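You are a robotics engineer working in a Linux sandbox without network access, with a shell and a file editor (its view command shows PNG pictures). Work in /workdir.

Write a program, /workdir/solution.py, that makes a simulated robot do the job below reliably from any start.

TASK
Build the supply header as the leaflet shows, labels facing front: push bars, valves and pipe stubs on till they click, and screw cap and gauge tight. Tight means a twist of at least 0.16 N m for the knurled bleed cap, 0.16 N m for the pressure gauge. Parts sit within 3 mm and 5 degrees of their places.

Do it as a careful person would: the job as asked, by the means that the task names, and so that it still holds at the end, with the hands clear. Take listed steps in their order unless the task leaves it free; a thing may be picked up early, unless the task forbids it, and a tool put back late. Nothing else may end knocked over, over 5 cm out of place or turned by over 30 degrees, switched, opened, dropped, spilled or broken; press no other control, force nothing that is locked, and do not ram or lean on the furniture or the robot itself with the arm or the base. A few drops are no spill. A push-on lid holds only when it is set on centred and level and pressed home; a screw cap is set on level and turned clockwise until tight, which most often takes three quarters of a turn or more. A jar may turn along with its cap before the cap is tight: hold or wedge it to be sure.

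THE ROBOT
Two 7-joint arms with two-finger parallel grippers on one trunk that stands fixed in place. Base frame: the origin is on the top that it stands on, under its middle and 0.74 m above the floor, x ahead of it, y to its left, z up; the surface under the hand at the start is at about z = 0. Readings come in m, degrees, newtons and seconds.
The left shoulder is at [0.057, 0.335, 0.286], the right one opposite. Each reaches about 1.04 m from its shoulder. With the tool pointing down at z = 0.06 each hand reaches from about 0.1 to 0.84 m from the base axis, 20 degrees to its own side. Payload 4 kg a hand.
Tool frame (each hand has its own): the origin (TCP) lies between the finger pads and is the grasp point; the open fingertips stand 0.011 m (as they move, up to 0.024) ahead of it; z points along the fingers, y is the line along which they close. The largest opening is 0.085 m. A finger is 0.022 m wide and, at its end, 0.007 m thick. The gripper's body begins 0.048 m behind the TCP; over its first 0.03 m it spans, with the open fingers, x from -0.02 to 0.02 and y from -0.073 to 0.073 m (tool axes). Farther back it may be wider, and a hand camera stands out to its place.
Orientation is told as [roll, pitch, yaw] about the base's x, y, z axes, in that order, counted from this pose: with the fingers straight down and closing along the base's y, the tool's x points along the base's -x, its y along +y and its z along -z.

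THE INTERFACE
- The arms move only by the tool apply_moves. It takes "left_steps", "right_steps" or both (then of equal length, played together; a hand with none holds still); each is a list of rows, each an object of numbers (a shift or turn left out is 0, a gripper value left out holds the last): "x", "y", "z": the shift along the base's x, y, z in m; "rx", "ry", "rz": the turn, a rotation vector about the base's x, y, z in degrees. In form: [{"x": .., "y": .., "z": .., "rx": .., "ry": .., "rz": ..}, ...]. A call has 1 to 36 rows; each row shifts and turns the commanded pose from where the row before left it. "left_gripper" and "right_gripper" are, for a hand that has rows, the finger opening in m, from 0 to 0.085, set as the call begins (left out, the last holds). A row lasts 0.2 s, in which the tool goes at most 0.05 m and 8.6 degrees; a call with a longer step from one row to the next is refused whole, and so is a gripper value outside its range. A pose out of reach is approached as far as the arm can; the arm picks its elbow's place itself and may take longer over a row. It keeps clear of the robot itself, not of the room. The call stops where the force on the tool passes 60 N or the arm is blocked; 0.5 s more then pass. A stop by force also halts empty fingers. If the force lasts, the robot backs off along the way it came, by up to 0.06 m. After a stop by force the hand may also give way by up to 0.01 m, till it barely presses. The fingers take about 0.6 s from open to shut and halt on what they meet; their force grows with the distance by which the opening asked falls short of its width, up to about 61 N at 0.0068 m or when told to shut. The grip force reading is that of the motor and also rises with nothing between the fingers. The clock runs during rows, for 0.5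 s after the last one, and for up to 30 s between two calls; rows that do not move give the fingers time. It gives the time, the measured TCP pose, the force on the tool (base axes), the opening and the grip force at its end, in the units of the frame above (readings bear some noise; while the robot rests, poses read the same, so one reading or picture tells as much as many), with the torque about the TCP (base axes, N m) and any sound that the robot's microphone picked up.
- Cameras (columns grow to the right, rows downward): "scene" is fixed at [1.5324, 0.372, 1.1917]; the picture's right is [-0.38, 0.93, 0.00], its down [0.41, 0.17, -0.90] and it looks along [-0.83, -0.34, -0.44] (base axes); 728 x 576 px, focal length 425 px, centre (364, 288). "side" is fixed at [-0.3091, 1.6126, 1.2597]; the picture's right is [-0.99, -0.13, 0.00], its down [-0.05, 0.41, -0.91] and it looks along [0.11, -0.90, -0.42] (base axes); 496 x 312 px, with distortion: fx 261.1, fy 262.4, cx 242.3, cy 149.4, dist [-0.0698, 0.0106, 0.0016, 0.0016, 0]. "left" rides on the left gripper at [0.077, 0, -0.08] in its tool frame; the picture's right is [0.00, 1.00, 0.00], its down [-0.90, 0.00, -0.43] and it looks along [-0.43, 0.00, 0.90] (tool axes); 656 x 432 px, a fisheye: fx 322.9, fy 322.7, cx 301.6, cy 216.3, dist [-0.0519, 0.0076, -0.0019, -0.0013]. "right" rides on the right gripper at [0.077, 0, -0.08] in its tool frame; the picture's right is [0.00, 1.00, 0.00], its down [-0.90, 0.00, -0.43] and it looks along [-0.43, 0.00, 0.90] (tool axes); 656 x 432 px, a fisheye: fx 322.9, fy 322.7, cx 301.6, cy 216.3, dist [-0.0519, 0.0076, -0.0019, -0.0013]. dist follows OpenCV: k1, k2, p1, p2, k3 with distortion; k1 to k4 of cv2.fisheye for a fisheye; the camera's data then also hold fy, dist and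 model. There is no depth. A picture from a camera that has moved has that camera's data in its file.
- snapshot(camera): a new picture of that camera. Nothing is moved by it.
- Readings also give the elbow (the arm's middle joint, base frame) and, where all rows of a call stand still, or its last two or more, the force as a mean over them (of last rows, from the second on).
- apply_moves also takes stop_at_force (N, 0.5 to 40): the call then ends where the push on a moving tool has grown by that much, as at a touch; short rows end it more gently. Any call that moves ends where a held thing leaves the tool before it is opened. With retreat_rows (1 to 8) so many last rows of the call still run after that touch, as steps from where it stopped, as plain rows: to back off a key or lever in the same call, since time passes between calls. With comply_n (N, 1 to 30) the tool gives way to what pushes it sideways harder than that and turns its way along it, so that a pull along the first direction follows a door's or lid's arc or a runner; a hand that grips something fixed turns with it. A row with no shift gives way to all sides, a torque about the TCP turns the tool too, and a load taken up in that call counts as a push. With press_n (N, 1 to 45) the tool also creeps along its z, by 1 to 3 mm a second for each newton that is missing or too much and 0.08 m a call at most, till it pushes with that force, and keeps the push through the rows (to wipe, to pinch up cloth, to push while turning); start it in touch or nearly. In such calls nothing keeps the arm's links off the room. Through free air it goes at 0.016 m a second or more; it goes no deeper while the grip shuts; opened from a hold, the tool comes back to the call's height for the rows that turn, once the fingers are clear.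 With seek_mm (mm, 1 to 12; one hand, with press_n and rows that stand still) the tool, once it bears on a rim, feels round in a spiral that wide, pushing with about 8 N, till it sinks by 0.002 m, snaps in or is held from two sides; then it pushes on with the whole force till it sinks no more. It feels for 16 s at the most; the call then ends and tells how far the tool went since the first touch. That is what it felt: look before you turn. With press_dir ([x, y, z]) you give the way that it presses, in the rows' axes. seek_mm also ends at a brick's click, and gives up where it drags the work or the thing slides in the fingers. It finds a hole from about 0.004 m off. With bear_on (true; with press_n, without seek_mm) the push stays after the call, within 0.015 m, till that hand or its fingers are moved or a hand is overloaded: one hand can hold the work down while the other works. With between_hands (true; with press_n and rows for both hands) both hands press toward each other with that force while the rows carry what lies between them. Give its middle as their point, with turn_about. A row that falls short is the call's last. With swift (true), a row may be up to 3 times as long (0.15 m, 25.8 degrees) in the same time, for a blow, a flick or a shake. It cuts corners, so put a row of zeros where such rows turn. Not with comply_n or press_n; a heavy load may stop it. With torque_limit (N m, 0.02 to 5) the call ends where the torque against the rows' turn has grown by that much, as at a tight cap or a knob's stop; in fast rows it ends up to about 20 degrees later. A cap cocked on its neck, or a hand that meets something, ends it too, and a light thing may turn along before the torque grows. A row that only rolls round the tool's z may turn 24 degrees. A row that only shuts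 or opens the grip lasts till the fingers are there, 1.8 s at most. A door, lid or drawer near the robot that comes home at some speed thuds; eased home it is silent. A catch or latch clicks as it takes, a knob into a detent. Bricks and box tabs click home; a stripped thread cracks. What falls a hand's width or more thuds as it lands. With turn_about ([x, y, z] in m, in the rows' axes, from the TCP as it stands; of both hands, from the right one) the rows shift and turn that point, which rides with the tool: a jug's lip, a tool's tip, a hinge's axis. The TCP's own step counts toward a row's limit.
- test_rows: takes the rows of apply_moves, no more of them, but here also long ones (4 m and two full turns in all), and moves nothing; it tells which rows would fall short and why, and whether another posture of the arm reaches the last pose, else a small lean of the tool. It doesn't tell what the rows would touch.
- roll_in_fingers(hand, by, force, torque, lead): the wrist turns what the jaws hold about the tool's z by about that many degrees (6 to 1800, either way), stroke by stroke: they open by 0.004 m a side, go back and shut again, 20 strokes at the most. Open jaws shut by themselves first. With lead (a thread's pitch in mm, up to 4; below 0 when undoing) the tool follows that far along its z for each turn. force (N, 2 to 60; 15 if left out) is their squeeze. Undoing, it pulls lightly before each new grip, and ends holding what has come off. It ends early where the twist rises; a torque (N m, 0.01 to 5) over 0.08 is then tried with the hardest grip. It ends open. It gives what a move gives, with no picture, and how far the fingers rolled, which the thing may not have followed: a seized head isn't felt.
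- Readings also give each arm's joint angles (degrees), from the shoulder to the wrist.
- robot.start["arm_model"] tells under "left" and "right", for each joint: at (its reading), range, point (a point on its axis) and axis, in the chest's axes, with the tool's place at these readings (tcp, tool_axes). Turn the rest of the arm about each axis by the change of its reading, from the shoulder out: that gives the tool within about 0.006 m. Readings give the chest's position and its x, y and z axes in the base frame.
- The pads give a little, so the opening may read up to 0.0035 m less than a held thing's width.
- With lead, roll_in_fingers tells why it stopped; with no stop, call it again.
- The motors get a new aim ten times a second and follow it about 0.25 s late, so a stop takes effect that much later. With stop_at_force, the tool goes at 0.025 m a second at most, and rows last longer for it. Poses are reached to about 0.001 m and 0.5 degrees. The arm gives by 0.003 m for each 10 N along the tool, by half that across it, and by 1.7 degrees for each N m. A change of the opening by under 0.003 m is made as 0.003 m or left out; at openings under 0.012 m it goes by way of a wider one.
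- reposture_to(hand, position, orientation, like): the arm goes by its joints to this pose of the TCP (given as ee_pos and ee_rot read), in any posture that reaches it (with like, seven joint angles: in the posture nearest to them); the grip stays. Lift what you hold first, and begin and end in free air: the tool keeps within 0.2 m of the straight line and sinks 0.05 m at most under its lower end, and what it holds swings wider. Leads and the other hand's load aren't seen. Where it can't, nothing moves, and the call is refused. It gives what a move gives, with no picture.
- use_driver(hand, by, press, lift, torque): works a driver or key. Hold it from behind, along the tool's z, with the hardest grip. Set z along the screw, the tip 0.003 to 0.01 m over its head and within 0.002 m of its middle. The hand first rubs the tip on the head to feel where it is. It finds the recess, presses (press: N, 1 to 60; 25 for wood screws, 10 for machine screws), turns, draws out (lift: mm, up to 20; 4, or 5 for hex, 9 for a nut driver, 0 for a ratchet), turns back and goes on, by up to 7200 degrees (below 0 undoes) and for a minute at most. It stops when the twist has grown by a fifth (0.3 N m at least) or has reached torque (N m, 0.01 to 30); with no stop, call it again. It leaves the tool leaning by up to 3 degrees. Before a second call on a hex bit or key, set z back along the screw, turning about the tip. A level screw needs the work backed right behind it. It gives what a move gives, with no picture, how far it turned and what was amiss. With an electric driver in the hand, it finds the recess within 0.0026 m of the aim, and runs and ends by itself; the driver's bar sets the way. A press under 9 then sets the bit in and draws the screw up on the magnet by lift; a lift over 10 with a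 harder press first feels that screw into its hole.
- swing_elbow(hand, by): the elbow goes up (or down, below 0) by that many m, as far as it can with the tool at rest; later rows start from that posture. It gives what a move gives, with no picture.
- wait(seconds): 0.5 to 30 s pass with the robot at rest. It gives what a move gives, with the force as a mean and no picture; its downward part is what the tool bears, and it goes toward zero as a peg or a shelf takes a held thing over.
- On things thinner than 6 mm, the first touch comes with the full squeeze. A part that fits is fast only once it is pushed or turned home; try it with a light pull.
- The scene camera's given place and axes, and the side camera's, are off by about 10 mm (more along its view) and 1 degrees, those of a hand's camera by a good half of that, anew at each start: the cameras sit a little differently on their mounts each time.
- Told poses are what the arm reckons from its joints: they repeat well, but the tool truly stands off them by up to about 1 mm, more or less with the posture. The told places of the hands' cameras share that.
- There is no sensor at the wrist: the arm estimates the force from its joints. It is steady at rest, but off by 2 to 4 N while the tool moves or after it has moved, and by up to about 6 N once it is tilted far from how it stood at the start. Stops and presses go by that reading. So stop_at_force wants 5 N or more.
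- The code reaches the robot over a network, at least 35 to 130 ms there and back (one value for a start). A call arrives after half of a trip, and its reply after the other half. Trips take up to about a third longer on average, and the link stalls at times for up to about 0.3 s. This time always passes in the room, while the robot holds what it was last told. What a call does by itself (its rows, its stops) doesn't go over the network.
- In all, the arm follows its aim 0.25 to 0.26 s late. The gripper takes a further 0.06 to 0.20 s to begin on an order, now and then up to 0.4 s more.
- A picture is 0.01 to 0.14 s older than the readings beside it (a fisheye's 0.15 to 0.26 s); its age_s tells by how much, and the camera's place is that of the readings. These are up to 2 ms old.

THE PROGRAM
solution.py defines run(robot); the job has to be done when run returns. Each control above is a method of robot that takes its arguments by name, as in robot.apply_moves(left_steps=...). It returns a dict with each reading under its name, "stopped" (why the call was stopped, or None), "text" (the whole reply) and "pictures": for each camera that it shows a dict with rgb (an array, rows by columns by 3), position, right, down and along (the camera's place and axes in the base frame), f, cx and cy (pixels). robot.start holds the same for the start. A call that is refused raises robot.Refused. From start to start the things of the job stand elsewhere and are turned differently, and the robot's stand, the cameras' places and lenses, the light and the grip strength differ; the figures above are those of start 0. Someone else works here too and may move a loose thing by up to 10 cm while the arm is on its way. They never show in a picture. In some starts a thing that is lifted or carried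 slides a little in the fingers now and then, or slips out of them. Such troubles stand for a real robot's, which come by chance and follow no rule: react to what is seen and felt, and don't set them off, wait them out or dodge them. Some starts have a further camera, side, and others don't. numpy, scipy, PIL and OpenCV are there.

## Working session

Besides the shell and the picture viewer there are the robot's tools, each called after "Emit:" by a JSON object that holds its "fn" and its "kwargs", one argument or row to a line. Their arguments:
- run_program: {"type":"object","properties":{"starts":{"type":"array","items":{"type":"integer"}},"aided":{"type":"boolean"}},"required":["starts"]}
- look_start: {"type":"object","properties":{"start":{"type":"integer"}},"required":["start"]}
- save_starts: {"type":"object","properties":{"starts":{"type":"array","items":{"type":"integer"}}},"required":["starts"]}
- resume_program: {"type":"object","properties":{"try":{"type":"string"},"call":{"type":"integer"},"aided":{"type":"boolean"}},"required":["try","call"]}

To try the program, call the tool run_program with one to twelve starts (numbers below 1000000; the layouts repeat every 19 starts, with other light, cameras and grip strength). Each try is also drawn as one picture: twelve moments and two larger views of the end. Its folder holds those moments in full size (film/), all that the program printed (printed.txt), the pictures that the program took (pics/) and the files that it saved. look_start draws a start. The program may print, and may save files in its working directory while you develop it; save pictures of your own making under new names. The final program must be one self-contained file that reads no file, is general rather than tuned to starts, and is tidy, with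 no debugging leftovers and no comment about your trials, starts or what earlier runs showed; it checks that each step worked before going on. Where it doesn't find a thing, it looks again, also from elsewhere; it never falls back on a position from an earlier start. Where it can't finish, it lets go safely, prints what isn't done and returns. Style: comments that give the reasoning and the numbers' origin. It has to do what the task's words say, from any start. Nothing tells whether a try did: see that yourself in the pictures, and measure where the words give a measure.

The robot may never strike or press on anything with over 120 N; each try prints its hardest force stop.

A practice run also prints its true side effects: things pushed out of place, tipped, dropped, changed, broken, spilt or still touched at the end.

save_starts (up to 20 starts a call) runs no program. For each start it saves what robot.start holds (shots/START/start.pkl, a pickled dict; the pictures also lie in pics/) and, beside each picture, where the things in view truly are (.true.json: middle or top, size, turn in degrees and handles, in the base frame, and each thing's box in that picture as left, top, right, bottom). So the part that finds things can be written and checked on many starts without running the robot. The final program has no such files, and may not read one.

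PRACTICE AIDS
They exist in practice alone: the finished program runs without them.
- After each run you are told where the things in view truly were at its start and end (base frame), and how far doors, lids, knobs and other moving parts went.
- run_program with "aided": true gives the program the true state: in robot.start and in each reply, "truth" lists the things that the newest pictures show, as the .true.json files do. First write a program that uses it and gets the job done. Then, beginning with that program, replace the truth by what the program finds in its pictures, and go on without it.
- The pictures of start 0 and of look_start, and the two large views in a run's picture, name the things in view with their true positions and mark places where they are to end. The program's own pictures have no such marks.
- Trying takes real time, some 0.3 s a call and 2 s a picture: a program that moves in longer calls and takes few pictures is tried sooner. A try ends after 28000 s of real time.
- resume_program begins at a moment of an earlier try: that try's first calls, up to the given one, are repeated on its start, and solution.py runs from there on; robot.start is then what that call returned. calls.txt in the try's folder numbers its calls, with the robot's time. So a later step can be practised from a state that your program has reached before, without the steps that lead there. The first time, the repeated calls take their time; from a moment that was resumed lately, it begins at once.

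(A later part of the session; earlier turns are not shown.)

```bash
cd /workdir; cat src/p4_search.py src/p5_bench.py
```

```text
# ----------------------------------------------------------------------------------------------
# Finding things in a set of pictures
# ----------------------------------------------------------------------------------------------

TALLEST = 0.28      # the leaflet's height
UNSEEN = 0.15       # anything else that no camera sees past; the neighbours' kits are 0.11 m high at most


def lattice(low, high, step):
    return np.stack(np.meshgrid(*(np.arange(a, b, step) for a, b in zip(low, high)), indexing="ij"), axis=-1)


def balance(views):
    """Learns how each camera shows the grey table, which fills most of the space before the robot."""
    ground = lattice((0.1, -0.3, 0), (0.46, 0.8, MM), 0.01).reshape(-1, 3)
    for arm in {view.arm for view in views}:
        rgb = np.vstack([view.image[view.find(ground)[1]] for view in views if view.arm is arm])
        tint = hues(rgb, np.median(rgb, axis=0))[:, :2]
        plain = np.linalg.norm(tint - np.median(tint, axis=0), axis=1) < 0.08
        arm.grey = np.percentile(rgb[plain], 60, axis=0)     # above the median, because of the shadows


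@functools.cache
def template(kind, rest):
    """What a cloud holds round a thing that rests in this way.

    Gives a few points well inside it and then, for all its colours together and for each mark,
    points with the share of twelve eyes above it that would see these colours along their rays.
    """
    thing = Thing(kind.shape, kind.rests[rest])
    top = Thing(Shape([block((-300, 300), (-300, 300), (-30, 0), GREY)]), np.eye(4))
    low, high = thing.corners.min(axis=0) * [1, 1, 0], thing.corners.max(axis=0)
    points = lattice(low - [0.012, 0.012, -0.002], high + [0.012, 0.012, 0.005], (np.prod(high - low) / 4000) ** (1 / 3)).reshape(-1, 3)
    points = np.random.default_rng(0).permutation(points)
    seen = []
    for azimuth in range(0, 360, 30):
        eye = carry(turn("z", azimuth), np.array([0.25 if azimuth % 60 else 0.1, 0, 0.3]))
        seen.append(cast([thing, top], eye, (points - eye) / np.linalg.norm(points - eye, axis=1, keepdims=True))[1])
    samples = []
    for colours in [kind.colours] + [[mark] for mark in kind.marks]:
        share = np.isin(seen, colours).mean(axis=0)
        chosen = np.flatnonzero(share > 0 if samples else share >= 0)[:400]
        samples.append((colours, points[chosen], share[chosen]))
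    return points[np.isin(seen, kind.colours).all(axis=0)][:24], samples


class Cloud:
    """For each cell of space over the table: the share of the pictures that show each colour there.

    A colour that all the pictures agree on belongs to a thing at that very place, whereas the prints
    on the leaflet and all else behind a cell differ from one picture to the next.
    """

    def __init__(self, views, low, high, step):
        self.low, self.step = np.array(low), step
        self.points = lattice(low, high, step)
        self.shares = np.zeros(self.points.shape[:3] + (8,), np.float32)
        count = np.zeros(self.points.shape[:3], np.float32)
        for view in views:
            seen, where = view.find(self.points)
            # Far and slanting views say less: their weight halves at 0.35 m.
            weight = 1 / (1 + (np.linalg.norm(self.points[seen] - view.pose[:3, 3], axis=1) / 0.35) ** 4)
            self.shares[seen] += cv2.blur(view.colours(view.image), (3, 3))[where] * np.float32(weight)[:, None]
            count[seen] += weight
        self.shares /= count[..., None] + 0.1

    def cells(self, points):
        index = np.int32((points - self.low) / self.step + 0.5)
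        return tuple(np.clip(index[..., k], 0, self.shares.shape[k] - 1) for k in range(3))

    def guesses(self, kind, rest, spots):
        """The best distinct poses for this rest on any of these spots, each with a likeness up to 1."""
        inside, samples = template(kind, rest)
        layers = [self.shares[..., colours].sum(axis=-1) for colours, _, _ in samples]
        spots = spots[layers[0][self.cells(spots + inside.mean(axis=0) * UP)] > 0.35]
        yaws = kind.yaws[:1] if kind.round and abs(kind.rests[rest][2, 2]) > 0.9 else kind.yaws
        found = []
        for yaw in yaws:
            spun = turn("z", yaw)
            places = spots[(layers[0][self.cells(spots[:, None] + carry(spun, inside))] > 0.35).mean(axis=1) > 0.75]
            likeness = np.ones(len(places))
            for layer, (_, points, share) in zip(layers, samples):
                there = layer[self.cells(places[:, None] + carry(spun, points))]
                if layer is layers[0]:
                    # The share has to fall off round the thing too, which it doesn't on a wide surface.
                    there, share = there - there.mean(axis=1, keepdims=True), share - share.mean()
                    likeness *= 2 * there @ share / ((there ** 2).sum(axis=1) + share @ share)
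                else:
                    # How much of a mark shows depends on the views, so only its pattern counts.
                    likeness *= np.sqrt((there @ share + 1) / (np.linalg.norm(there, axis=1) * np.linalg.norm(share) + 3))
            found.append(np.c_[likeness, places, np.full(len(places), yaw)])
        found, best = np.vstack(found), []
        while len(found) and len(best) < 16:
            top = found[np.argmax(found[:, 0])]
            best.append((top[0], Part(kind, shift(top[1:4]) @ turn("z", top[4]) @ kind.rests[rest])))
            found = found[(np.linalg.norm(found[:, 1:3] - top[1:3], axis=1) > 0.015)
                          | (np.abs(wrapped(found[:, 4] - top[4])) > 50)]
        return best


def nearest_views(views, thing, count):
    showing = [view for view in views if view.find(thing.middle[None])[0][0]]
    return sorted(showing, key=lambda view: np.linalg.norm(view.pose[:3, 3] - thing.middle))[:count]


def agreement(part, others, views):
    """How well (0 to 1) the pictures show a part's colours where it would have them, and only there."""
    samples = template(part.kind, 0)[1]
    points = carry(part.pose @ inverse(part.kind.rests[0]), np.vstack([points for _, points, _ in samples]))
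    drawn, shown = [np.zeros((0, 8))], [np.zeros((0, 8))]
    for view in views:
        seen, where = view.find(points)
        rays = points[seen] - view.pose[:3, 3]
        rays /= np.linalg.norm(rays, axis=1, keepdims=True)
        (depth, colour), (other_depth, other_colour) = (cast(group, view.pose[:3, 3], rays) for group in ([part], others))
        # Where something else of like colour shows instead, the pixel says nothing about this part.
        telling = (depth < other_depth) | ~np.isin(other_colour, part.kind.colours)
        drawn.append(np.eye(8)[np.where(depth < other_depth, colour, GREY)[telling]])
        shown.append(view.colours(view.image[where][telling]))
    drawn, shown, overlaps = np.vstack(drawn), np.vstack(shown), []
    for colours, _, _ in samples:
        due, there = (pixels[:, colours].sum(axis=1) for pixels in (drawn, shown))
        # A twentieth of the pixels are put down to the wrong colour, so a hidden mark tells nothing.
        doubt = 8 + 0.05 * drawn[:, part.kind.colours].sum()
        overlaps.append((2 * due @ there + doubt) / (due.sum() + there.sum() + doubt + 2))
    return np.prod(overlaps) ** (1 / len(overlaps))


def settle(part, others, views, fallen):
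    """Fits a guess, and gives its shares of edges and colours met.

    It rests level, unless it may have fallen and fits clearly better rolled or propped on something.
    """
    edges = fit(part, others, views, (6, 6, 0, 0, 0, 12))
    if fallen and edges < 0.75:
        free = Part(part.kind, part.pose)
        free_edges = fit(free, others, views, (6, 6, 6, 20, 20, 12), (12, 8, 6, 4, 2))
        if free_edges > edges + 0.1 and free.corners[:, 2].min() > -2 * MM:
            part.pose, edges = free.pose, free_edges
    return edges, agreement(part, others, views)


def search(cloud, views, wanted, known, fallen=False):
    """Finds parts of one shape, apart from the known things; the wanted kinds are listed as often as they occur."""
    spots = cloud.points[:, :, 0].reshape(-1, 3).copy()
    spots[:, 2] = Relief(known).under(spots)
    # The board and the rack stand on the table; a part may also be on one of them.
    spots = spots[spots[:, 2] < (MM if wanted[0] in BASES else 0.025)]
    guesses = [guess for kind in dict.fromkeys(wanted) for rest in range(len(kind.rests))
               for guess in cloud.guesses(kind, rest, spots)]
    guesses = [part for likeness, part in sorted(guesses, key=lambda guess: -guess[0]) if likeness > 0.25]
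    found, misses = [], 0
    while len(found) < len(wanted) and misses < 6:
        guesses = [part for part in guesses if nearest_views(views, part, 1)
                   and not any(part.overlaps(other) for other in known + found
                               if (other.kind in BASES) == (part.kind in BASES))]
        if not guesses:
            break
        # The best guess and its rivals for the same place are each fitted; the pictures then decide.
        rivals = [part for part in guesses if part.overlaps(guesses[0])][:8]
        near = nearest_views(views, rivals[0], 6)
        edges, colours = np.transpose([settle(part, known + found, near, fallen) for part in rivals])
        best = np.argmax(colours ** 2 * edges)
        P('   ', rivals[best].kind.name, best, np.round([colours[best], edges[best]], 2), rivals[best].middle.round(3), rivals[best].pose[2, :3].round(1))
        # True parts rate over 0.6 in both, look-alikes meet a quarter of the edges at most. The board
        # is looked for before the cameras are calibrated, when few edges can meet.
        if colours[best] > 0.5 and (edges[best] > 0.4 or wanted[0] is BOARD):
            found.append(rivals[best])
        else:
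            guesses, misses = [part for part in guesses if part not in rivals], misses + 1
    if len(set(wanted)) > 1 and found:
        # Red and blue are dealt out together, which also settles a bar that lies on its label.
        likeness = [[agreement(Part(kind, part.pose), known, nearest_views(views, part, 6)) for kind in wanted]
                    for part in found]
        found = [Part(wanted[j], found[i].pose) for i, j in zip(*linear_sum_assignment(likeness, maximize=True))]
    return found


class Relief:
    """How high things stand over each cell of the table: whatever is above that can come straight down."""

    CORNER, CELL, SIZE = np.array([-0.3, -0.9]), 2 * MM, (620, 1100)

    def __init__(self, things, others=0.0):
        heights = np.zeros(self.SIZE, np.float32)
        solids = [carry(thing.pose, solid.corners) for thing in things for solid in thing.shape.solids]
        for corners in sorted(solids, key=lambda corners: corners[:, 2].max()):
            outline = cv2.convexHull(np.int32(16 * (corners[:, 1::-1] - self.CORNER[::-1]) / self.CELL))
            cv2.fillConvexPoly(heights, outline, float(corners[:, 2].max()), shift=4)
        self.maps = {0: np.maximum(heights, others)}

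    def under(self, points, margin=0):
        """The height under each point, with all things grown by so many mm sideways and a third of that up."""
        if margin not in self.maps:
            disc = cv2.getStructuringElement(cv2.MORPH_ELLIPSE, (margin + 1, margin + 1))
            self.maps[margin] = cv2.dilate(self.maps[0] + np.float32(self.maps[0] > 0) * (margin / 3 * MM), disc)
        cells = np.clip(np.int32((points[..., :2] - self.CORNER) / self.CELL + 0.5), 0, np.subtract(self.SIZE, 1))
        return self.maps[margin][cells[..., 0], cells[..., 1]]

    def gap(self, points, margin):
        """By how much these points clear everything within so many mm of them."""
        return np.min(points[:, 2] - self.under(points, margin))


def carve(views, known):
    """The heights, cell by cell of a relief, of all that is not known: the leaflet, a neighbour's things.

    Space is free wherever a camera looks through it at the bare table. A spot of the table counts as
    bare only if it is grey from most sides, as one picture alone may take a shaded sheet for it.
    """
    step = 4 * Relief.CELL
    ground = lattice((*Relief.CORNER, 0), (*(Relief.CORNER + np.multiply(Relief.SIZE, Relief.CELL) - MM), MM), step)[:, :, 0]
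    plain, votes = [], np.zeros(ground.shape[:2] + (3,))
    for view in views:
        colours = cv2.blur(view.colours(view.image), (3, 3))
        plain.append((colours[..., GREY] > 0.4) | view.covered(known, 3))
        seen, where = view.find(ground)
        weight = 1 / (1 + (np.linalg.norm(ground[seen] - view.pose[:3, 3], axis=1) / 0.45) ** 4)
        votes[seen] += weight[:, None] * np.c_[plain[-1][where], colours[where][:, WHITE], np.ones(len(weight))]
    bare, white = votes[..., 0] > 0.55 * votes[..., 2] + 0.05, votes[..., 1] / (votes[..., 2] + 0.01)
    # A leaflet hides all the table behind it, but leans back by 29 degrees from its foot. It is white
    # but for its prints, which a closing by 25 cells (0.2 m) takes in.
    leaflet = ndimage.maximum_filter(ndimage.grey_closing(ndimage.uniform_filter(white, 9), (9, 25)) > 0.12, 9)
    heights, rise = np.zeros(bare.shape), np.zeros(bare.shape[1])
    for row in range(len(bare)):
        rise = np.where(bare[row], 0, rise + step / np.tan(np.radians(29)))
        heights[row] = np.where(leaflet[row], np.minimum(rise, TALLEST), UNSEEN * ~bare[row])
    for z in np.arange(step, TALLEST, step):
        cells = np.argwhere(heights > z)
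        points = ground[tuple(cells.T)] + z * UP
        for view, grey in zip(views, plain):
            eye = view.pose[:3, 3]
            seen, where = view.find(points)
            behind = eye + (points[seen] - eye) * eye[2] / max(eye[2] - z, MM)
            behind = np.clip(np.int32((behind[:, :2] - Relief.CORNER) / step + 0.5), 0, np.subtract(bare.shape, 1))
            heights[tuple(cells[seen][grey[where] & bare[tuple(behind.T)]].T)] = z
    # One step high is a seam or a shadow. What is left gets a step more all round, for the coarse cells.
    heights = ndimage.maximum_filter(np.where(heights > step, heights + step, 0), 2)
    return np.float32(heights.repeat(4, axis=0).repeat(4, axis=1))


# ----------------------------------------------------------------------------------------------
# The bench: what stands where
# ----------------------------------------------------------------------------------------------

# Camera places for one arm's half of a survey: x, distance sideways from the board, z, the tool's
# yaw from the arm's own direction, and its pitch. The yaws stay within one turn of the wrist.
# The second round looks from other sides and farther afield.
LOOKOUTS = (((0.27, 0.27, 0.32, -60, 15), (0.27, 0.0, 0.31, -60, 5), (0.42, 0.05, 0.34, -180, 15),
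             (0.38, 0.27, 0.33, -180, 10), (0.22, 0.24, 0.32, -300, 10), (0.27, 0.0, 0.3, -300, 15)),
            ((0.2, 0.42, 0.35, -60, 20), (0.33, 0.15, 0.32, -90, 10), (0.42, -0.05, 0.35, -150, 20),
             (0.42, 0.38, 0.36, -180, 20), (0.44, 0.17, 0.35, -220, 20), (0.24, 0.1, 0.33, -290, 20),
             (0.3, 0.35, 0.34, -300, 5)))
CAMERA = shift(0.077, 0, -0.08)     # in the tool's frame
GROUPS = ([RACK], [*BAR.values()], [*VALVE.values()] * 3, [GAUGE], [*STUB.values()] * 3, [CAP])


class Bench:
    """The arms, and all that is known of the things before them."""

    def __init__(self, robot):
        self.robot = robot
        self.arms = Arm(robot, "right"), Arm(robot, "left")
        self.board, self.fitted, self.loose, self.clutter = None, [], [], 0.0
        self.rounds = itertools.cycle(LOOKOUTS)
        # The arms' feet and the mast between them are as grey as the table, so no picture finds them.
        column = Shape([lathe([(0, 100), (TALLEST / MM, 100)], GREY)])
        self.feet = [Thing(column, shift(foot * [1, 1, 0])) for foot in (*(arm.shoulder for arm in self.arms), UP)]

    def things(self, but=None):
        return [thing for thing in [self.board] + self.fitted + self.loose if thing is not but]

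    def relief(self, but=None):
        return Relief(self.things(but) + self.feet, self.clutter)

    def use(self, arm):
        """The other arm keeps out of the way while this one works."""
        self.arms[arm is self.arms[0]].park()

    def look(self, arm):
        # A fisheye's picture is up to 0.26 s old, and the arm takes as long to come to rest.
        arm.read(self.robot.wait(seconds=0.5))
        return View(self.robot.snapshot(camera=arm.name)["pictures"][arm.name], arm)

    def tour(self, middle):
        """Pictures of both hands' cameras all round this y."""
        views, lookouts = [], next(self.rounds)
        for arm in sorted(self.arms, key=lambda arm: arm.parked):
            self.use(arm)
            for x, aside, z, yaw, pitch in lookouts:
                place = np.array([x, middle + np.sign(arm.shoulder[1]) * aside, z])
                outward = (place - arm.shoulder) * [1, 1, 0]
                # Neither too near the arm's own shoulder nor too far from it.
                reach = np.linalg.norm(outward)
                place += outward * (np.clip(reach, 0.24, 0.52) / reach - 1)
                try:
                    arm.travel(tool_pose(place, arm.azimuth(place) + yaw, pitch) @ inverse(CAMERA), 0.22, grip=0.085)
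                except Trouble as trouble:
                    P('tour:', trouble)
                    continue    # the other pictures will do
                views.append(self.look(arm))
        if len({view.arm for view in views}) < 2:
            raise Trouble("an arm could not go round for pictures")
        return views

    @staticmethod
    def find_board(views):
        balance(views)
        cloud = Cloud(views, (0.05, -0.5, 0), (0.55, 0.9, 0.05), 6 * MM)
        return next(iter(search(cloud, views, [BOARD], [])), None)

    def survey(self, seats):
        """Finds afresh all that is not yet fitted. The first time, that also calibrates the cameras.

        An attempt that failed may have left a part on one of the seats (kinds and poses) that are due.
        """
        first = self.board is None
        if first:
            glimpse = self.find_board([View(self.robot.start["pictures"][arm.name], arm) for arm in self.arms])
            views = self.tour(glimpse.middle[1] if glimpse else np.mean([arm.home[1, 3] for arm in self.arms]))
            self.board = self.find_board(views)
            if self.board is None:
                raise Trouble("the board is not to be seen")
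            calibrate([self.board], views, (12, 8, 4, 2, 2))
        else:
            views = self.tour(self.board.middle[1])
        y = self.board.middle[1]
        cloud = Cloud(views, (0.0, y - 0.55, 0), (0.56, y + 0.55, 0.08), 3.5 * MM)
        self.loose = []
        for kind, seat in seats:
            part, near = Part(kind, raised(seat, 5 * MM)), nearest_views(views, Part(kind, seat), 6)
            edges = fit(part, self.things(), near, (1, 1, 8, 1, 1, 5 * (kind in VALVE.values())), (14, 8, 4, 2))
            P('  perched?', kind.name, round(edges, 2), round(agreement(part, self.things(), near), 2))
            if edges > 0.4 and agreement(part, self.things(), near) > 0.6:
                self.loose.append(part)
        for group in GROUPS:
            wanted = list(group)
            for part in self.fitted + self.loose:
                if part.kind in wanted:
                    wanted.remove(part.kind)
            if wanted:
                self.loose += search(cloud, views, wanted, self.things(), fallen=not first and group != [RACK])
        if first:
            calibrate(self.things(), views, (3, 2))
        self.clutter = carve(views, self.things())
        P('survey', len(self.loose), errors(self.loose))

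    def confirm(self, view, spot, but):
        """Nothing that stood within a hand's reach of this spot has since been moved, perhaps into the way."""
        for part in self.loose:
            if part is not but and np.linalg.norm((part.middle - spot)[:2]) < 0.18:
                # A part that is there rates over 0.5 even from the worst side, one that is gone about 0.1.
                likeness = agreement(part, self.things(but=part), [view])
                P('      still', part.kind.name, round(likeness, 2)) if likeness < 0.55 else 0
                if likeness < 0.3:
                    raise Trouble(f"a {part.kind.name} is no longer where it was")

    def locate(self, part, view):
        """Fits a loose part in a picture from above it; one that was set down may have rocked or turned."""
        others, upright, tries = self.things(but=part), part.pose[2, 2] > 0.9, []
        nudges = [(0, 0, 0)]
        if not part.measured:
            nudges = itertools.product((0, -7, 7), (0, -7, 7), (0, -22, 22) if part.kind in VALVE.values() else (0,))
        for x, y, yaw in nudges:
            other = Part(part.kind, shift(part.middle + [x * MM, y * MM, 0]) @ turn("z", yaw) @ shift(-part.middle) @ part.pose)
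            edges = fit(other, others, [view], (3, 3, 0.3, 0, 0, 0 if part.kind.round and upright else 4), (10, 5, 2))
            tries.append((edges, agreement(other, others, [view]), other.pose))
        edges, colours, pose = max(tries, key=lambda entry: entry[0] * entry[1] ** 2)
        P('  locate', round(edges, 2), round(colours, 2), fmt(part.pose, pose), errors([Part(part.kind, pose)]))
        # A part that is there rates over 0.5 in both, the bare table under 0.3.
        if edges < 0.35 or colours < 0.5:
            raise Trouble(f"the {part.kind.name} is no longer where it was")
        part.pose, part.measured = pose, True

    def sight_header(self, view, but):
        """Shifts the header to where this picture has it, which takes up the arm's own error there."""
        header = [self.board] + self.fitted
        whole = Group(header)
        edges = fit(whole, self.loose, [view], (1.5, 1.5, 1, 0.05, 0.05, 0.2), (5, 2, 2), frame=shift(but.pose[:3, 3]))
        P('  header', round(edges, 2), fmt(shift(but.pose[:3, 3]), whole.pose @ shift(but.pose[:3, 3])))
        for thing in header:
            thing.pose = whole.pose @ thing.pose

    def measure(self, part, view):
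        """How well a seated part's colours agree, how far above its pose it stands, and by how much it is turned."""
        others, other = self.things(but=part), Part(part.kind, part.pose)
        fit(other, others, [view], (0.2, 0.2, 4, 0, 0, 8 * (part.kind in VALVE.values())), (10, 5, 2), frame=part.pose)
        error = inverse(part.pose) @ other.pose
        return agreement(other, others, [view]), error[2, 3], heading(error[:3, 0])
```

```bash
cd /workdir; cat src/p6_plan.py
```

```text
# ----------------------------------------------------------------------------------------------
# Grasps, and the way from where a part rests to its seat
# ----------------------------------------------------------------------------------------------

HOVER = 0.08    # this far above a grasp the fingertips clear the tallest part, and the camera sees it well
LIFT = 0.03     # a part is then out of the rack's holes or the clips
# Costs only rank the choices: about 1 is an easy move, 3 a tight or awkward one.
DETOUR = 6      # setting a part down on the way, which is worth it to avoid a tight squeeze at both ends
FIT, SET_DOWN, TIP_UP, TURN, SHOVE = range(5)


class Grasp:
    """A way to hold a part. It is firm if the part can be pushed or screwed home in it.

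    The fingers close level across the frame's z axis and reach depth mm beyond the pivot; the hand is
    tilted about the line along which they close.
    """

    def __init__(self, kind, pivot, depth, azimuth, tilt, firm=False, frame=STANDING):
        tips = (frame @ shift(np.multiply(pivot, MM)) @ turn("z", azimuth) @ turn("y", tilt) @ HAND_DOWN
                @ shift(0, 0, depth * MM))
        points = carry(inverse(tips), np.vstack([solid.points for solid in kind.shape.solids]))
        # What lies between the pads (22 x 38 mm) decides the width, a valve's handle too.
        between_pads = ((np.abs(points[:, 0]) < 12 * MM) & (points[:, 2] < 0.5 * MM) & (points[:, 2] > -38 * MM)
                        & (np.abs(points[:, 1]) < 42.5 * MM))
        low, high = points[between_pads, 1].min(), points[between_pads, 1].max()
        self.width, self.opening = high - low, high - low + 12 * MM
        self.pose = tips @ shift(0, (low + high) / 2, -fingertip(self.width))
        self.firm = firm and abs(low + high) < MM
        # The hand as it comes down, and the fingertips once more, as they stand farther out when shut.
        hand, shut = (hand_shape(round(opening / MM)) for opening in (self.opening, self.width))
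        self.skin = np.vstack([hand.skin, shut.skin[shut.skin[:, 2] > fingertip(self.opening)]])
        points = carry(inverse(self.pose), kind.shape.skin)
        self.clear = not any((points @ solid.planes[:, :3].T + solid.planes[:, 3] < MM).all(axis=1).any()
                             for solid in hand.solids)
        # A valve's turn is measured best with its handle on the camera's side.
        self.cost = 1.0 * (kind in VALVE.values() and self.firm and self.pose[0, 0] > 0)


def deepest(height, lean):
    """How far leaning fingers may reach beyond a point at this height, and stay 2.5 mm off the top."""
    return (height - 2.5 - 11 * abs(np.sin(np.radians(lean)))) / np.cos(np.radians(lean))


def sides(kind):
    """The azimuths from which a lying part is taken: a valve has its handle under a pad, or between them."""
    return (0,) if kind.round else (0, 68, 112, 180, 248, 292)


@functools.cache
def grasps(kind):
    """All the grasps in which a part of this kind can be carried."""
    found = []
    if kind in BAR.values():
        # Between the two middle spigots, which is at its centre of mass: as it stands, and on either side.
        for azimuth, tilt in itertools.product((90, 270), (0, 15, -15, 30, -30)):
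            found.append(Grasp(kind, (0, 0, 16), deepest(15, tilt), azimuth, tilt, firm=True))
            found += [Grasp(kind, (0, 0, 3), deepest(15, tilt), azimuth, tilt,
                            frame=shift(0, 0, 13 * MM) @ turn("y", side)) for side in (90, -90)]
        return [grasp for grasp in found if grasp.clear]
    # From above. A valve is taken by both collars if there is room, since it then can't cock in the
    # fingers; beside the gauge there may be room for no more than the fingertips. Turned by over
    # 20 degrees, a pad would catch its handle.
    if kind in VALVE.values():
        pivot, depths, tilts, azimuths = 42, (25, 21, 9, 4), range(-30, 31, 15), (0, 17, -17, 180, 197, 163)
    elif kind in STUB.values():
        pivot, depths, tilts, azimuths = 56, (19,), range(-30, 31, 10), (0,)
    else:
        pivot, depths, tilts, azimuths = (9, (7,), (0,), (0,)) if kind is CAP else (26, (11,), (0,), (0,))
    for depth, azimuth, tilt in itertools.product(depths, azimuths, tilts):
        found.append(Grasp(kind, (0, 0, pivot), depth, azimuth, tilt, firm=True))
        found[-1].cost += (depths[0] - depth) ** 2 / 120
    # From the side or aslant, as it can be held while it lies, with the hand either way round.
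    length, radius = kind.shape.corners[:, 2].max() / MM, kind.shape.corners[:, 1].max() / MM
    for azimuth, tilt, flip in itertools.product(sides(kind), range(30, 136, 15), (0, 1)):
        pivot = length / 2 + min(8.5, length / 4) * np.cos(np.radians(tilt))
        found.append(Grasp(kind, (0, 0, pivot), deepest(radius, 90 - tilt), azimuth + 180 * flip, tilt * (-1) ** flip))
    # By its ends, to get it away from something that it lies against.
    for azimuth, flip in itertools.product(sides(kind), (0, 180)):
        found.append(Grasp(kind, (0, 0, 0), deepest(radius, 15), 90 + flip, 0,
                           frame=shift(0, 0, length / 2 * MM) @ turn("z", azimuth) @ turn("y", 90)))
    return [grasp for grasp in found if grasp.clear]


def crowding(relief, points):
    """What it costs to have these points of the hand there: the nearer to other things, the more."""
    if relief.gap(points, 2) < 0.5 * MM:
        return np.inf
    return sum(cost for margin, cost in ((6, 3), (12, 1), (24, 0.5)) if relief.gap(points, margin) < 0.5 * MM)


def effort(arm, tool):
    """What it costs an arm to come down to this pose.

    An arm is stiffest in the middle of its reach. Its wrist is at its ends with the hand turned
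    straight away from its shoulder, and within about 0.13 m of the other shoulder the arms would meet.
    """
    if not (arm.reaches(tool) and arm.reaches(raised(tool, HOVER))):
        return np.inf
    wrist = arm.wrist_at(tool)
    outward = abs(wrapped(heading(-tool[:3, 0]) - arm.azimuth(wrist)))
    apart = min(np.linalg.norm((point - arm.shoulder * [1, -1, 1])[:2]) for point in (wrist, tool[:3, 3]))
    return (np.interp(arm.stretch(tool), (0.25, 0.265, 0.3, 0.6, 0.72), (4, 0.9, 0.2, 0.2, 1.4))
            + np.interp(outward, (0, 25, 180), (3, 0.4, 0)) + np.interp(apart, (0.11, 0.2), (9, 0)))


def handiest(choices, bench):
    """The arm and the pose that are easiest, out of pairs of a cost and a pose of the tool."""
    cost, arm, tool = min(((cost + effort(arm, tool) + arm.parked, arm, tool)
                           for (cost, tool), arm in itertools.product(choices, bench.arms)), key=lambda entry: entry[0])
    if cost == np.inf:
        raise Trouble(f"neither arm gets to {tool[:3, 3].round(3)}")
    return arm, tool


class Place:
    """A pose of a part, with the cost and the tool's pose for holding it there by each arm and grasp."""

    def __init__(self, kind, pose, arms, relief, is_seat=False):
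        self.pose, self.is_seat = pose, is_seat
        self.costs, self.tools = np.full((len(arms), len(grasps(kind))), np.inf), {}
        if kind not in BAR.values() and abs(pose[2, 2]) < 0.8:
            # However a lying part is rolled, it is taken as from the nearest of its sides.
            pose = pose @ turn("z", min((wrapped(heading(pose[2]) - side) for side in sides(kind)), key=abs))
        spins = [pose @ turn("z", spun) for spun in (range(0, 360, 15) if kind.round else (0,))]
        for (g, grasp), spun in itertools.product(enumerate(grasps(kind)), spins):
            tool = spun @ grasp.pose
            # The fingers close level, so that they come down on either side of the part.
            if abs(tool[2, 1]) > 0.1 or tool[2, 2] > -0.45 or (is_seat and not grasp.firm):
                continue
            efforts = [effort(arm, tool) for arm in arms]
            if min(efforts) == np.inf:
                continue
            room, lean = crowding(relief, carry(tool, grasp.skin)), (angle(tool[:3, 2], -UP) / 30) ** 2
            # At a seat the neighbours are known to 1 mm and fixed, but an upright hand pushes straightest.
            cost = 0.4 * room + 2 * lean if is_seat else room + lean
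            for a in np.flatnonzero(np.add(efforts, cost) < self.costs[:, g]):
                self.costs[a, g], self.tools[a, g] = efforts[a] + cost, tool


def free_places(kind, bench, relief, counts):
    """So many poses for each of a kind's first rests, on the table or the board and with room all round."""
    y = bench.board.middle[1]
    spots = lattice((0.13, y - 0.34, 0), (0.46, y + 0.35, MM), 0.02).reshape(-1, 3)
    spots[:, 2] = relief.under(spots)
    spots = spots[(spots[:, 2] < (BOARD_TOP + 1) * MM) & (relief.under(spots, 24) < spots[:, 2] + 9 * MM)]
    places = []
    for rest, count in zip(kind.rests, counts):
        skin, fitting = carry(rest, kind.shape.skin[::3]), []
        for index in np.random.default_rng(0).permutation(len(spots) * 12)[:3000]:
            if len(fitting) == count:
                break
            pose = shift(spots[index // 12]) @ turn("z", 30 * (index % 12))
            points, top = carry(pose, skin), pose[2, 3]
            if (np.abs(relief.under(points) - top).max() < MM and relief.under(points, 12).max() < top + 5 * MM
                    and points[:, 2].min() > top - MM):
                fitting.append(pose @ rest)
        for pose in fitting:
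            places.append(Place(kind, pose, bench.arms, relief))
            places[-1].costs += sum(relief.gap(carry(raised(pose, 0.014), kind.shape.skin), margin) < 0
                                    for margin in (20, 36))
    return places


def resting_places(kind, bench, relief):
    counts = ((60, 0, 30) if kind in STUB.values() else (60, 30) if kind.round else
              (150, 40, 40) if kind in VALVE.values() else (100, 40, 40))
    return free_places(kind, bench, relief, counts)


def safe_height(arm, start, end, relief, load=np.zeros((0, 3))):
    """No higher than it takes for hand and load to pass 20 mm over all that is within 36 mm of the way."""
    points = np.vstack([hand_shape(85).skin, load])
    path = [start] + arm.arc(start, end, False) + arm.arc(start, end, True)
    return max(pose[2, 3] - relief.gap(carry(pose, points), 36) for pose in path) + 8 * MM


class Move:
    """One arm takes a part in one grasp, and brings it through these poses of the tool to the goal."""

    def __init__(self, how, cost, part, arm, grasp, tools, goal):
        self.how, self.cost, self.part, self.arm, self.grasp = how, cost, part, arm, grasp
        self.tools, self.origin, self.goal, self.path = tools, part.pose, goal, None

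    def possible(self, bench):
        """Looks for a path that the arm can go in one posture, as changing it would swing the load high and fast."""
        arm, start, end, paths = self.arm, self.tools[0], self.tools[-1], [self.tools]
        if self.how in (FIT, SET_DOWN):
            load = carry(inverse(start) @ self.origin, self.part.shape.skin)
            height = safe_height(arm, raised(start, LIFT), raised(end, LIFT), bench.relief(but=self.part), load)
            ends = [arm.aloft(raised(tool, LIFT), height) for tool in (start, end)]
            paths = [[start, ends[0]] + arm.arc(*ends, long_way) + [end] for long_way in (False, True)]
        for self.path in paths:
            if arm.postures([raised(start, HOVER)] + self.path, 7):
                return True
            self.cost += 1      # turning the long way round
        return False


def cheapest(moves, bench):
    """The best of the moves that the arms can make, or None."""
    best = None
    for move in sorted(moves, key=lambda move: move.cost)[:80]:
        bound = best.cost if best else np.inf
        if move.cost < bound and move.possible(bench) and move.cost < bound:
            best = move
    return best


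def carries(part, here, places, onward, bench):
    """For each arm and grasp, the best of the moves to these places, from which going on costs onward."""
    # Of two places the nearer is better.
    moves, onward = [], np.add(onward, [2 * np.linalg.norm((place.pose - part.pose)[:2, 3]) * (not place.is_seat)
                                        for place in places])
    for (a, arm), (g, grasp) in itertools.product(enumerate(bench.arms), enumerate(grasps(part.kind))):
        costs = onward + [place.costs[a, g] for place in places] + here.costs[a, g]
        for p in np.argsort(costs)[:3]:
            if costs[p] < np.inf:
                # Changing arms takes some ten seconds.
                moves.append(Move(FIT if places[p].is_seat else SET_DOWN, costs[p] + grasp.cost + 0.3 * arm.parked,
                                  part, arm, grasp, [here.tools[a, g], places[p].tools[a, g]], places[p].pose))
    return moves


def ways_to_seat(part, seat, bench, via_table):
    """The first moves of ways to the seat, which may lead over up to three places on the table."""
    kind, relief = part.kind, bench.relief(but=part)
    places = [Place(kind, seat, bench.arms, relief, is_seat=True)]
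    if via_table:
        places += resting_places(kind, bench, relief)
    costs = np.array([place.costs + [grasp.cost for grasp in grasps(kind)] for place in places])
    onward = np.r_[0, np.full(len(places) - 1, np.inf)]
    for _ in range(3):
        arrival = (costs + onward[:, None, None]).min(axis=0)
        onward[1:] = (costs[1:] + arrival).min(axis=(1, 2), initial=np.inf) + DETOUR
    return carries(part, Place(kind, part.pose, bench.arms, relief), places, onward, bench)


@functools.cache
def spigot_grasps(kind, tilt):
    # 43 mm up and 4 mm deep, leaning fingertips stay clear of both the spigot's collar and the table.
    return [Grasp(kind, (0, y, 43), 4, azimuth, tilt * side)
            for y in SPIGOTS[1:] for azimuth, side in ((0, 1), (180, -1))]


def tippings(part, pose, bench, relief):
    """Moves that roll a bar, lying at this pose, upright over its lower edge.

    Only a spigot can be held all the way, and in that grip the bar's 4 N would swing it round, so the
    edge stays 1.5 mm over the table. From 49 degrees on, the bar falls upright by itself; 65 are the
    least that leave a reserve. Drawing the edge along by up to the bar's width saves room.
    """
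    side, moves = np.sign(pose[2, 0]), []
    edge = shift(-13 * side * MM, 0, 0)

    def rolled(degrees, drawn):
        return shift(drawn * pose[:3, 2]) @ pose @ edge @ turn("y", side * degrees) @ inverse(edge)

    for roll, drawn in itertools.product((90, 77, 65), (0, 13 * MM, 26 * MM)):
        way = [pose] + [raised(rolled(share * roll, share * drawn), 1.5 * MM) for share in np.linspace(0, 1, 21)[1:]]
        goal = rolled(90, drawn)
        swept = np.vstack([carry(raised(there, MM), part.shape.skin) for there in (way[10], way[-1], goal)])
        cost = crowding(relief, swept) + (90 - roll) / 15 + drawn / 0.02
        for lean in {roll - 45, roll // 2, 45} if cost < np.inf else ():
            for grasp, arm in itertools.product(spigot_grasps(part.kind, side * (90 - lean)), bench.arms):
                tools = [there @ grasp.pose for there in way]
                total = cost + max(effort(arm, tool) for tool in tools[::10])
                if total < np.inf:
                    total += crowding(relief, np.vstack([carry(tool, grasp.skin) for tool in tools[::10]]))
                    moves.append(Move(TIP_UP, total, part, arm, grasp, tools, goal))
    return moves


def ways_upright(part, bench, via_table):
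    """For a bar on its side: tip it up where it lies, or first carry it to where there is more room."""
    relief = bench.relief(but=part)
    moves = tippings(part, part.pose, bench, relief) if abs(part.pose[2, 0]) > 0.998 else []
    if via_table:
        places = free_places(part.kind, bench, relief, (0, 40, 40))
        onward = [min((move.cost for move in tippings(part, place.pose, bench, relief)), default=np.inf) + DETOUR
                  for place in places]
        moves += carries(part, Place(part.kind, part.pose, bench.arms, relief), places, onward, bench)
    return moves


def shoves(part, bench):
    """Moves in which shut fingertips push a part that can't be taken to where it has more room."""
    relief, with_part, hand, moves = bench.relief(but=part), bench.relief(), hand_shape(0).skin, []
    skin = carry(part.pose, part.shape.skin)
    # Drawn in a little, or it could not slide along what it touches.
    core, floor = skin + 0.2 * (part.middle - skin) * [1, 1, 0], skin[:, 2].min()
    lengthwise = min(part.pose[:3, 1], part.pose[:3, 2], key=lambda axis: abs(axis[2]))
    for direction in range(0, 360, 15):
        along, ends = turn("z", direction)[:3, 0], []
        for length in np.arange(0.01, 0.15, 0.01):
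            if relief.gap(core + length * along, 0) < -3 * MM:
                break
            tight = sum(relief.under(skin + length * along, margin).max() > floor + 0.015 for margin in (6, 12, 24, 36))
            ends.append((2 * tight + length / 0.04, length))
        # A push along the part or square to it keeps it from turning off the fingertips.
        askew = abs(np.sin(np.radians(2 * (direction - heading(lengthwise)))))
        # Just over the top that it lies on, half way up, or just over the board's edge.
        for height, yaw, pitch in itertools.product((3, 9, 21), range(0, 360, 90), (0, 20, -20)) if ends[2:] else ():
            cost, length = min(ends[2:])
            tips = tool_pose([*part.middle[:2], floor + (height + abs(pitch) / 5) * MM], direction + yaw, pitch)
            inside = tips @ shift(0, 0, -fingertip(0))
            # The fingers come down at the first spot behind the part that is free by 4 mm.
            behind = (shift(-back * along) @ inside for back in np.arange(0, part.shape.radius + 0.03, 2 * MM))
            start = next((tool for tool in behind if with_part.gap(carry(tool, hand), 4) > 0), None)
            if start is None or tips[2, 3] > skin[:, 2].max() - 6 * MM:
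                continue
            tools = [shift(share * (length + 4 * MM) * along) @ start for share in np.linspace(0, 1, 8)]
            cost += 2 * askew + height / 10 + abs(pitch) / 20 + crowding(relief, np.vstack([carry(t, hand) for t in tools]))
            moves += [Move(SHOVE, cost + max(effort(arm, start), effort(arm, tools[-1])), part, arm, None, tools, None)
                      for arm in bench.arms]
    return moves


def turnings(valve, yaw, bench):
    """Moves that turn a seated valve by so many degrees.

    With their tips 3 mm above the handle, the fingers hold the upper collar from any side, even past a stub.
    """
    relief, moves = bench.relief(but=valve), []
    for azimuth, tilt in itertools.product(range(0, 360, 15), (0, 10, -10)):
        grasp = Grasp(valve.kind, (0, 0, 45), 0, azimuth, tilt)
        tools = [valve.pose @ turn("z", turned) @ grasp.pose for turned in (0, yaw)]
        cost = abs(tilt) / 5 + crowding(relief, np.vstack([carry(tool, grasp.skin) for tool in tools]))
        moves += [Move(TURN, cost + effort(arm, tools[0]) + arm.parked, valve, arm, grasp, tools, None)
                  for arm in bench.arms if grasp.clear]
    return moves


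def on_seat(part, seat):
    return np.linalg.norm((part.pose - seat)[:2, 3]) < 5 * MM and part.pose[2, 2] > 0.9


def choose_move(kind, seat, bench):
    """The first move for whichever loose part of this kind gets to the seat most easily."""
    parts = [part for part in bench.loose if part.kind is kind]
    if not parts:
        raise Trouble(f"no {kind.name} is to be seen")
    # One that is on the board goes first, before the header grows round it.
    parts = [part for part in parts if part.overlaps(bench.board)] or parts
    for via_table in (False, True):
        moves = []
        for part in parts:
            if kind in BAR.values() and part.pose[2, 2] < 0.5:
                moves += ways_upright(part, bench, via_table)
            else:
                moves += ways_to_seat(part, seat, bench, via_table)
        best = cheapest(moves, bench)
        if best and (via_table or best.cost < 2 * DETOUR):
            return best
    best = cheapest([move for part in parts if not on_seat(part, seat) for move in shoves(part, bench)], bench)
    if best is None:
        raise Trouble(f"no {kind.name} can be got to its seat")
    return best
```

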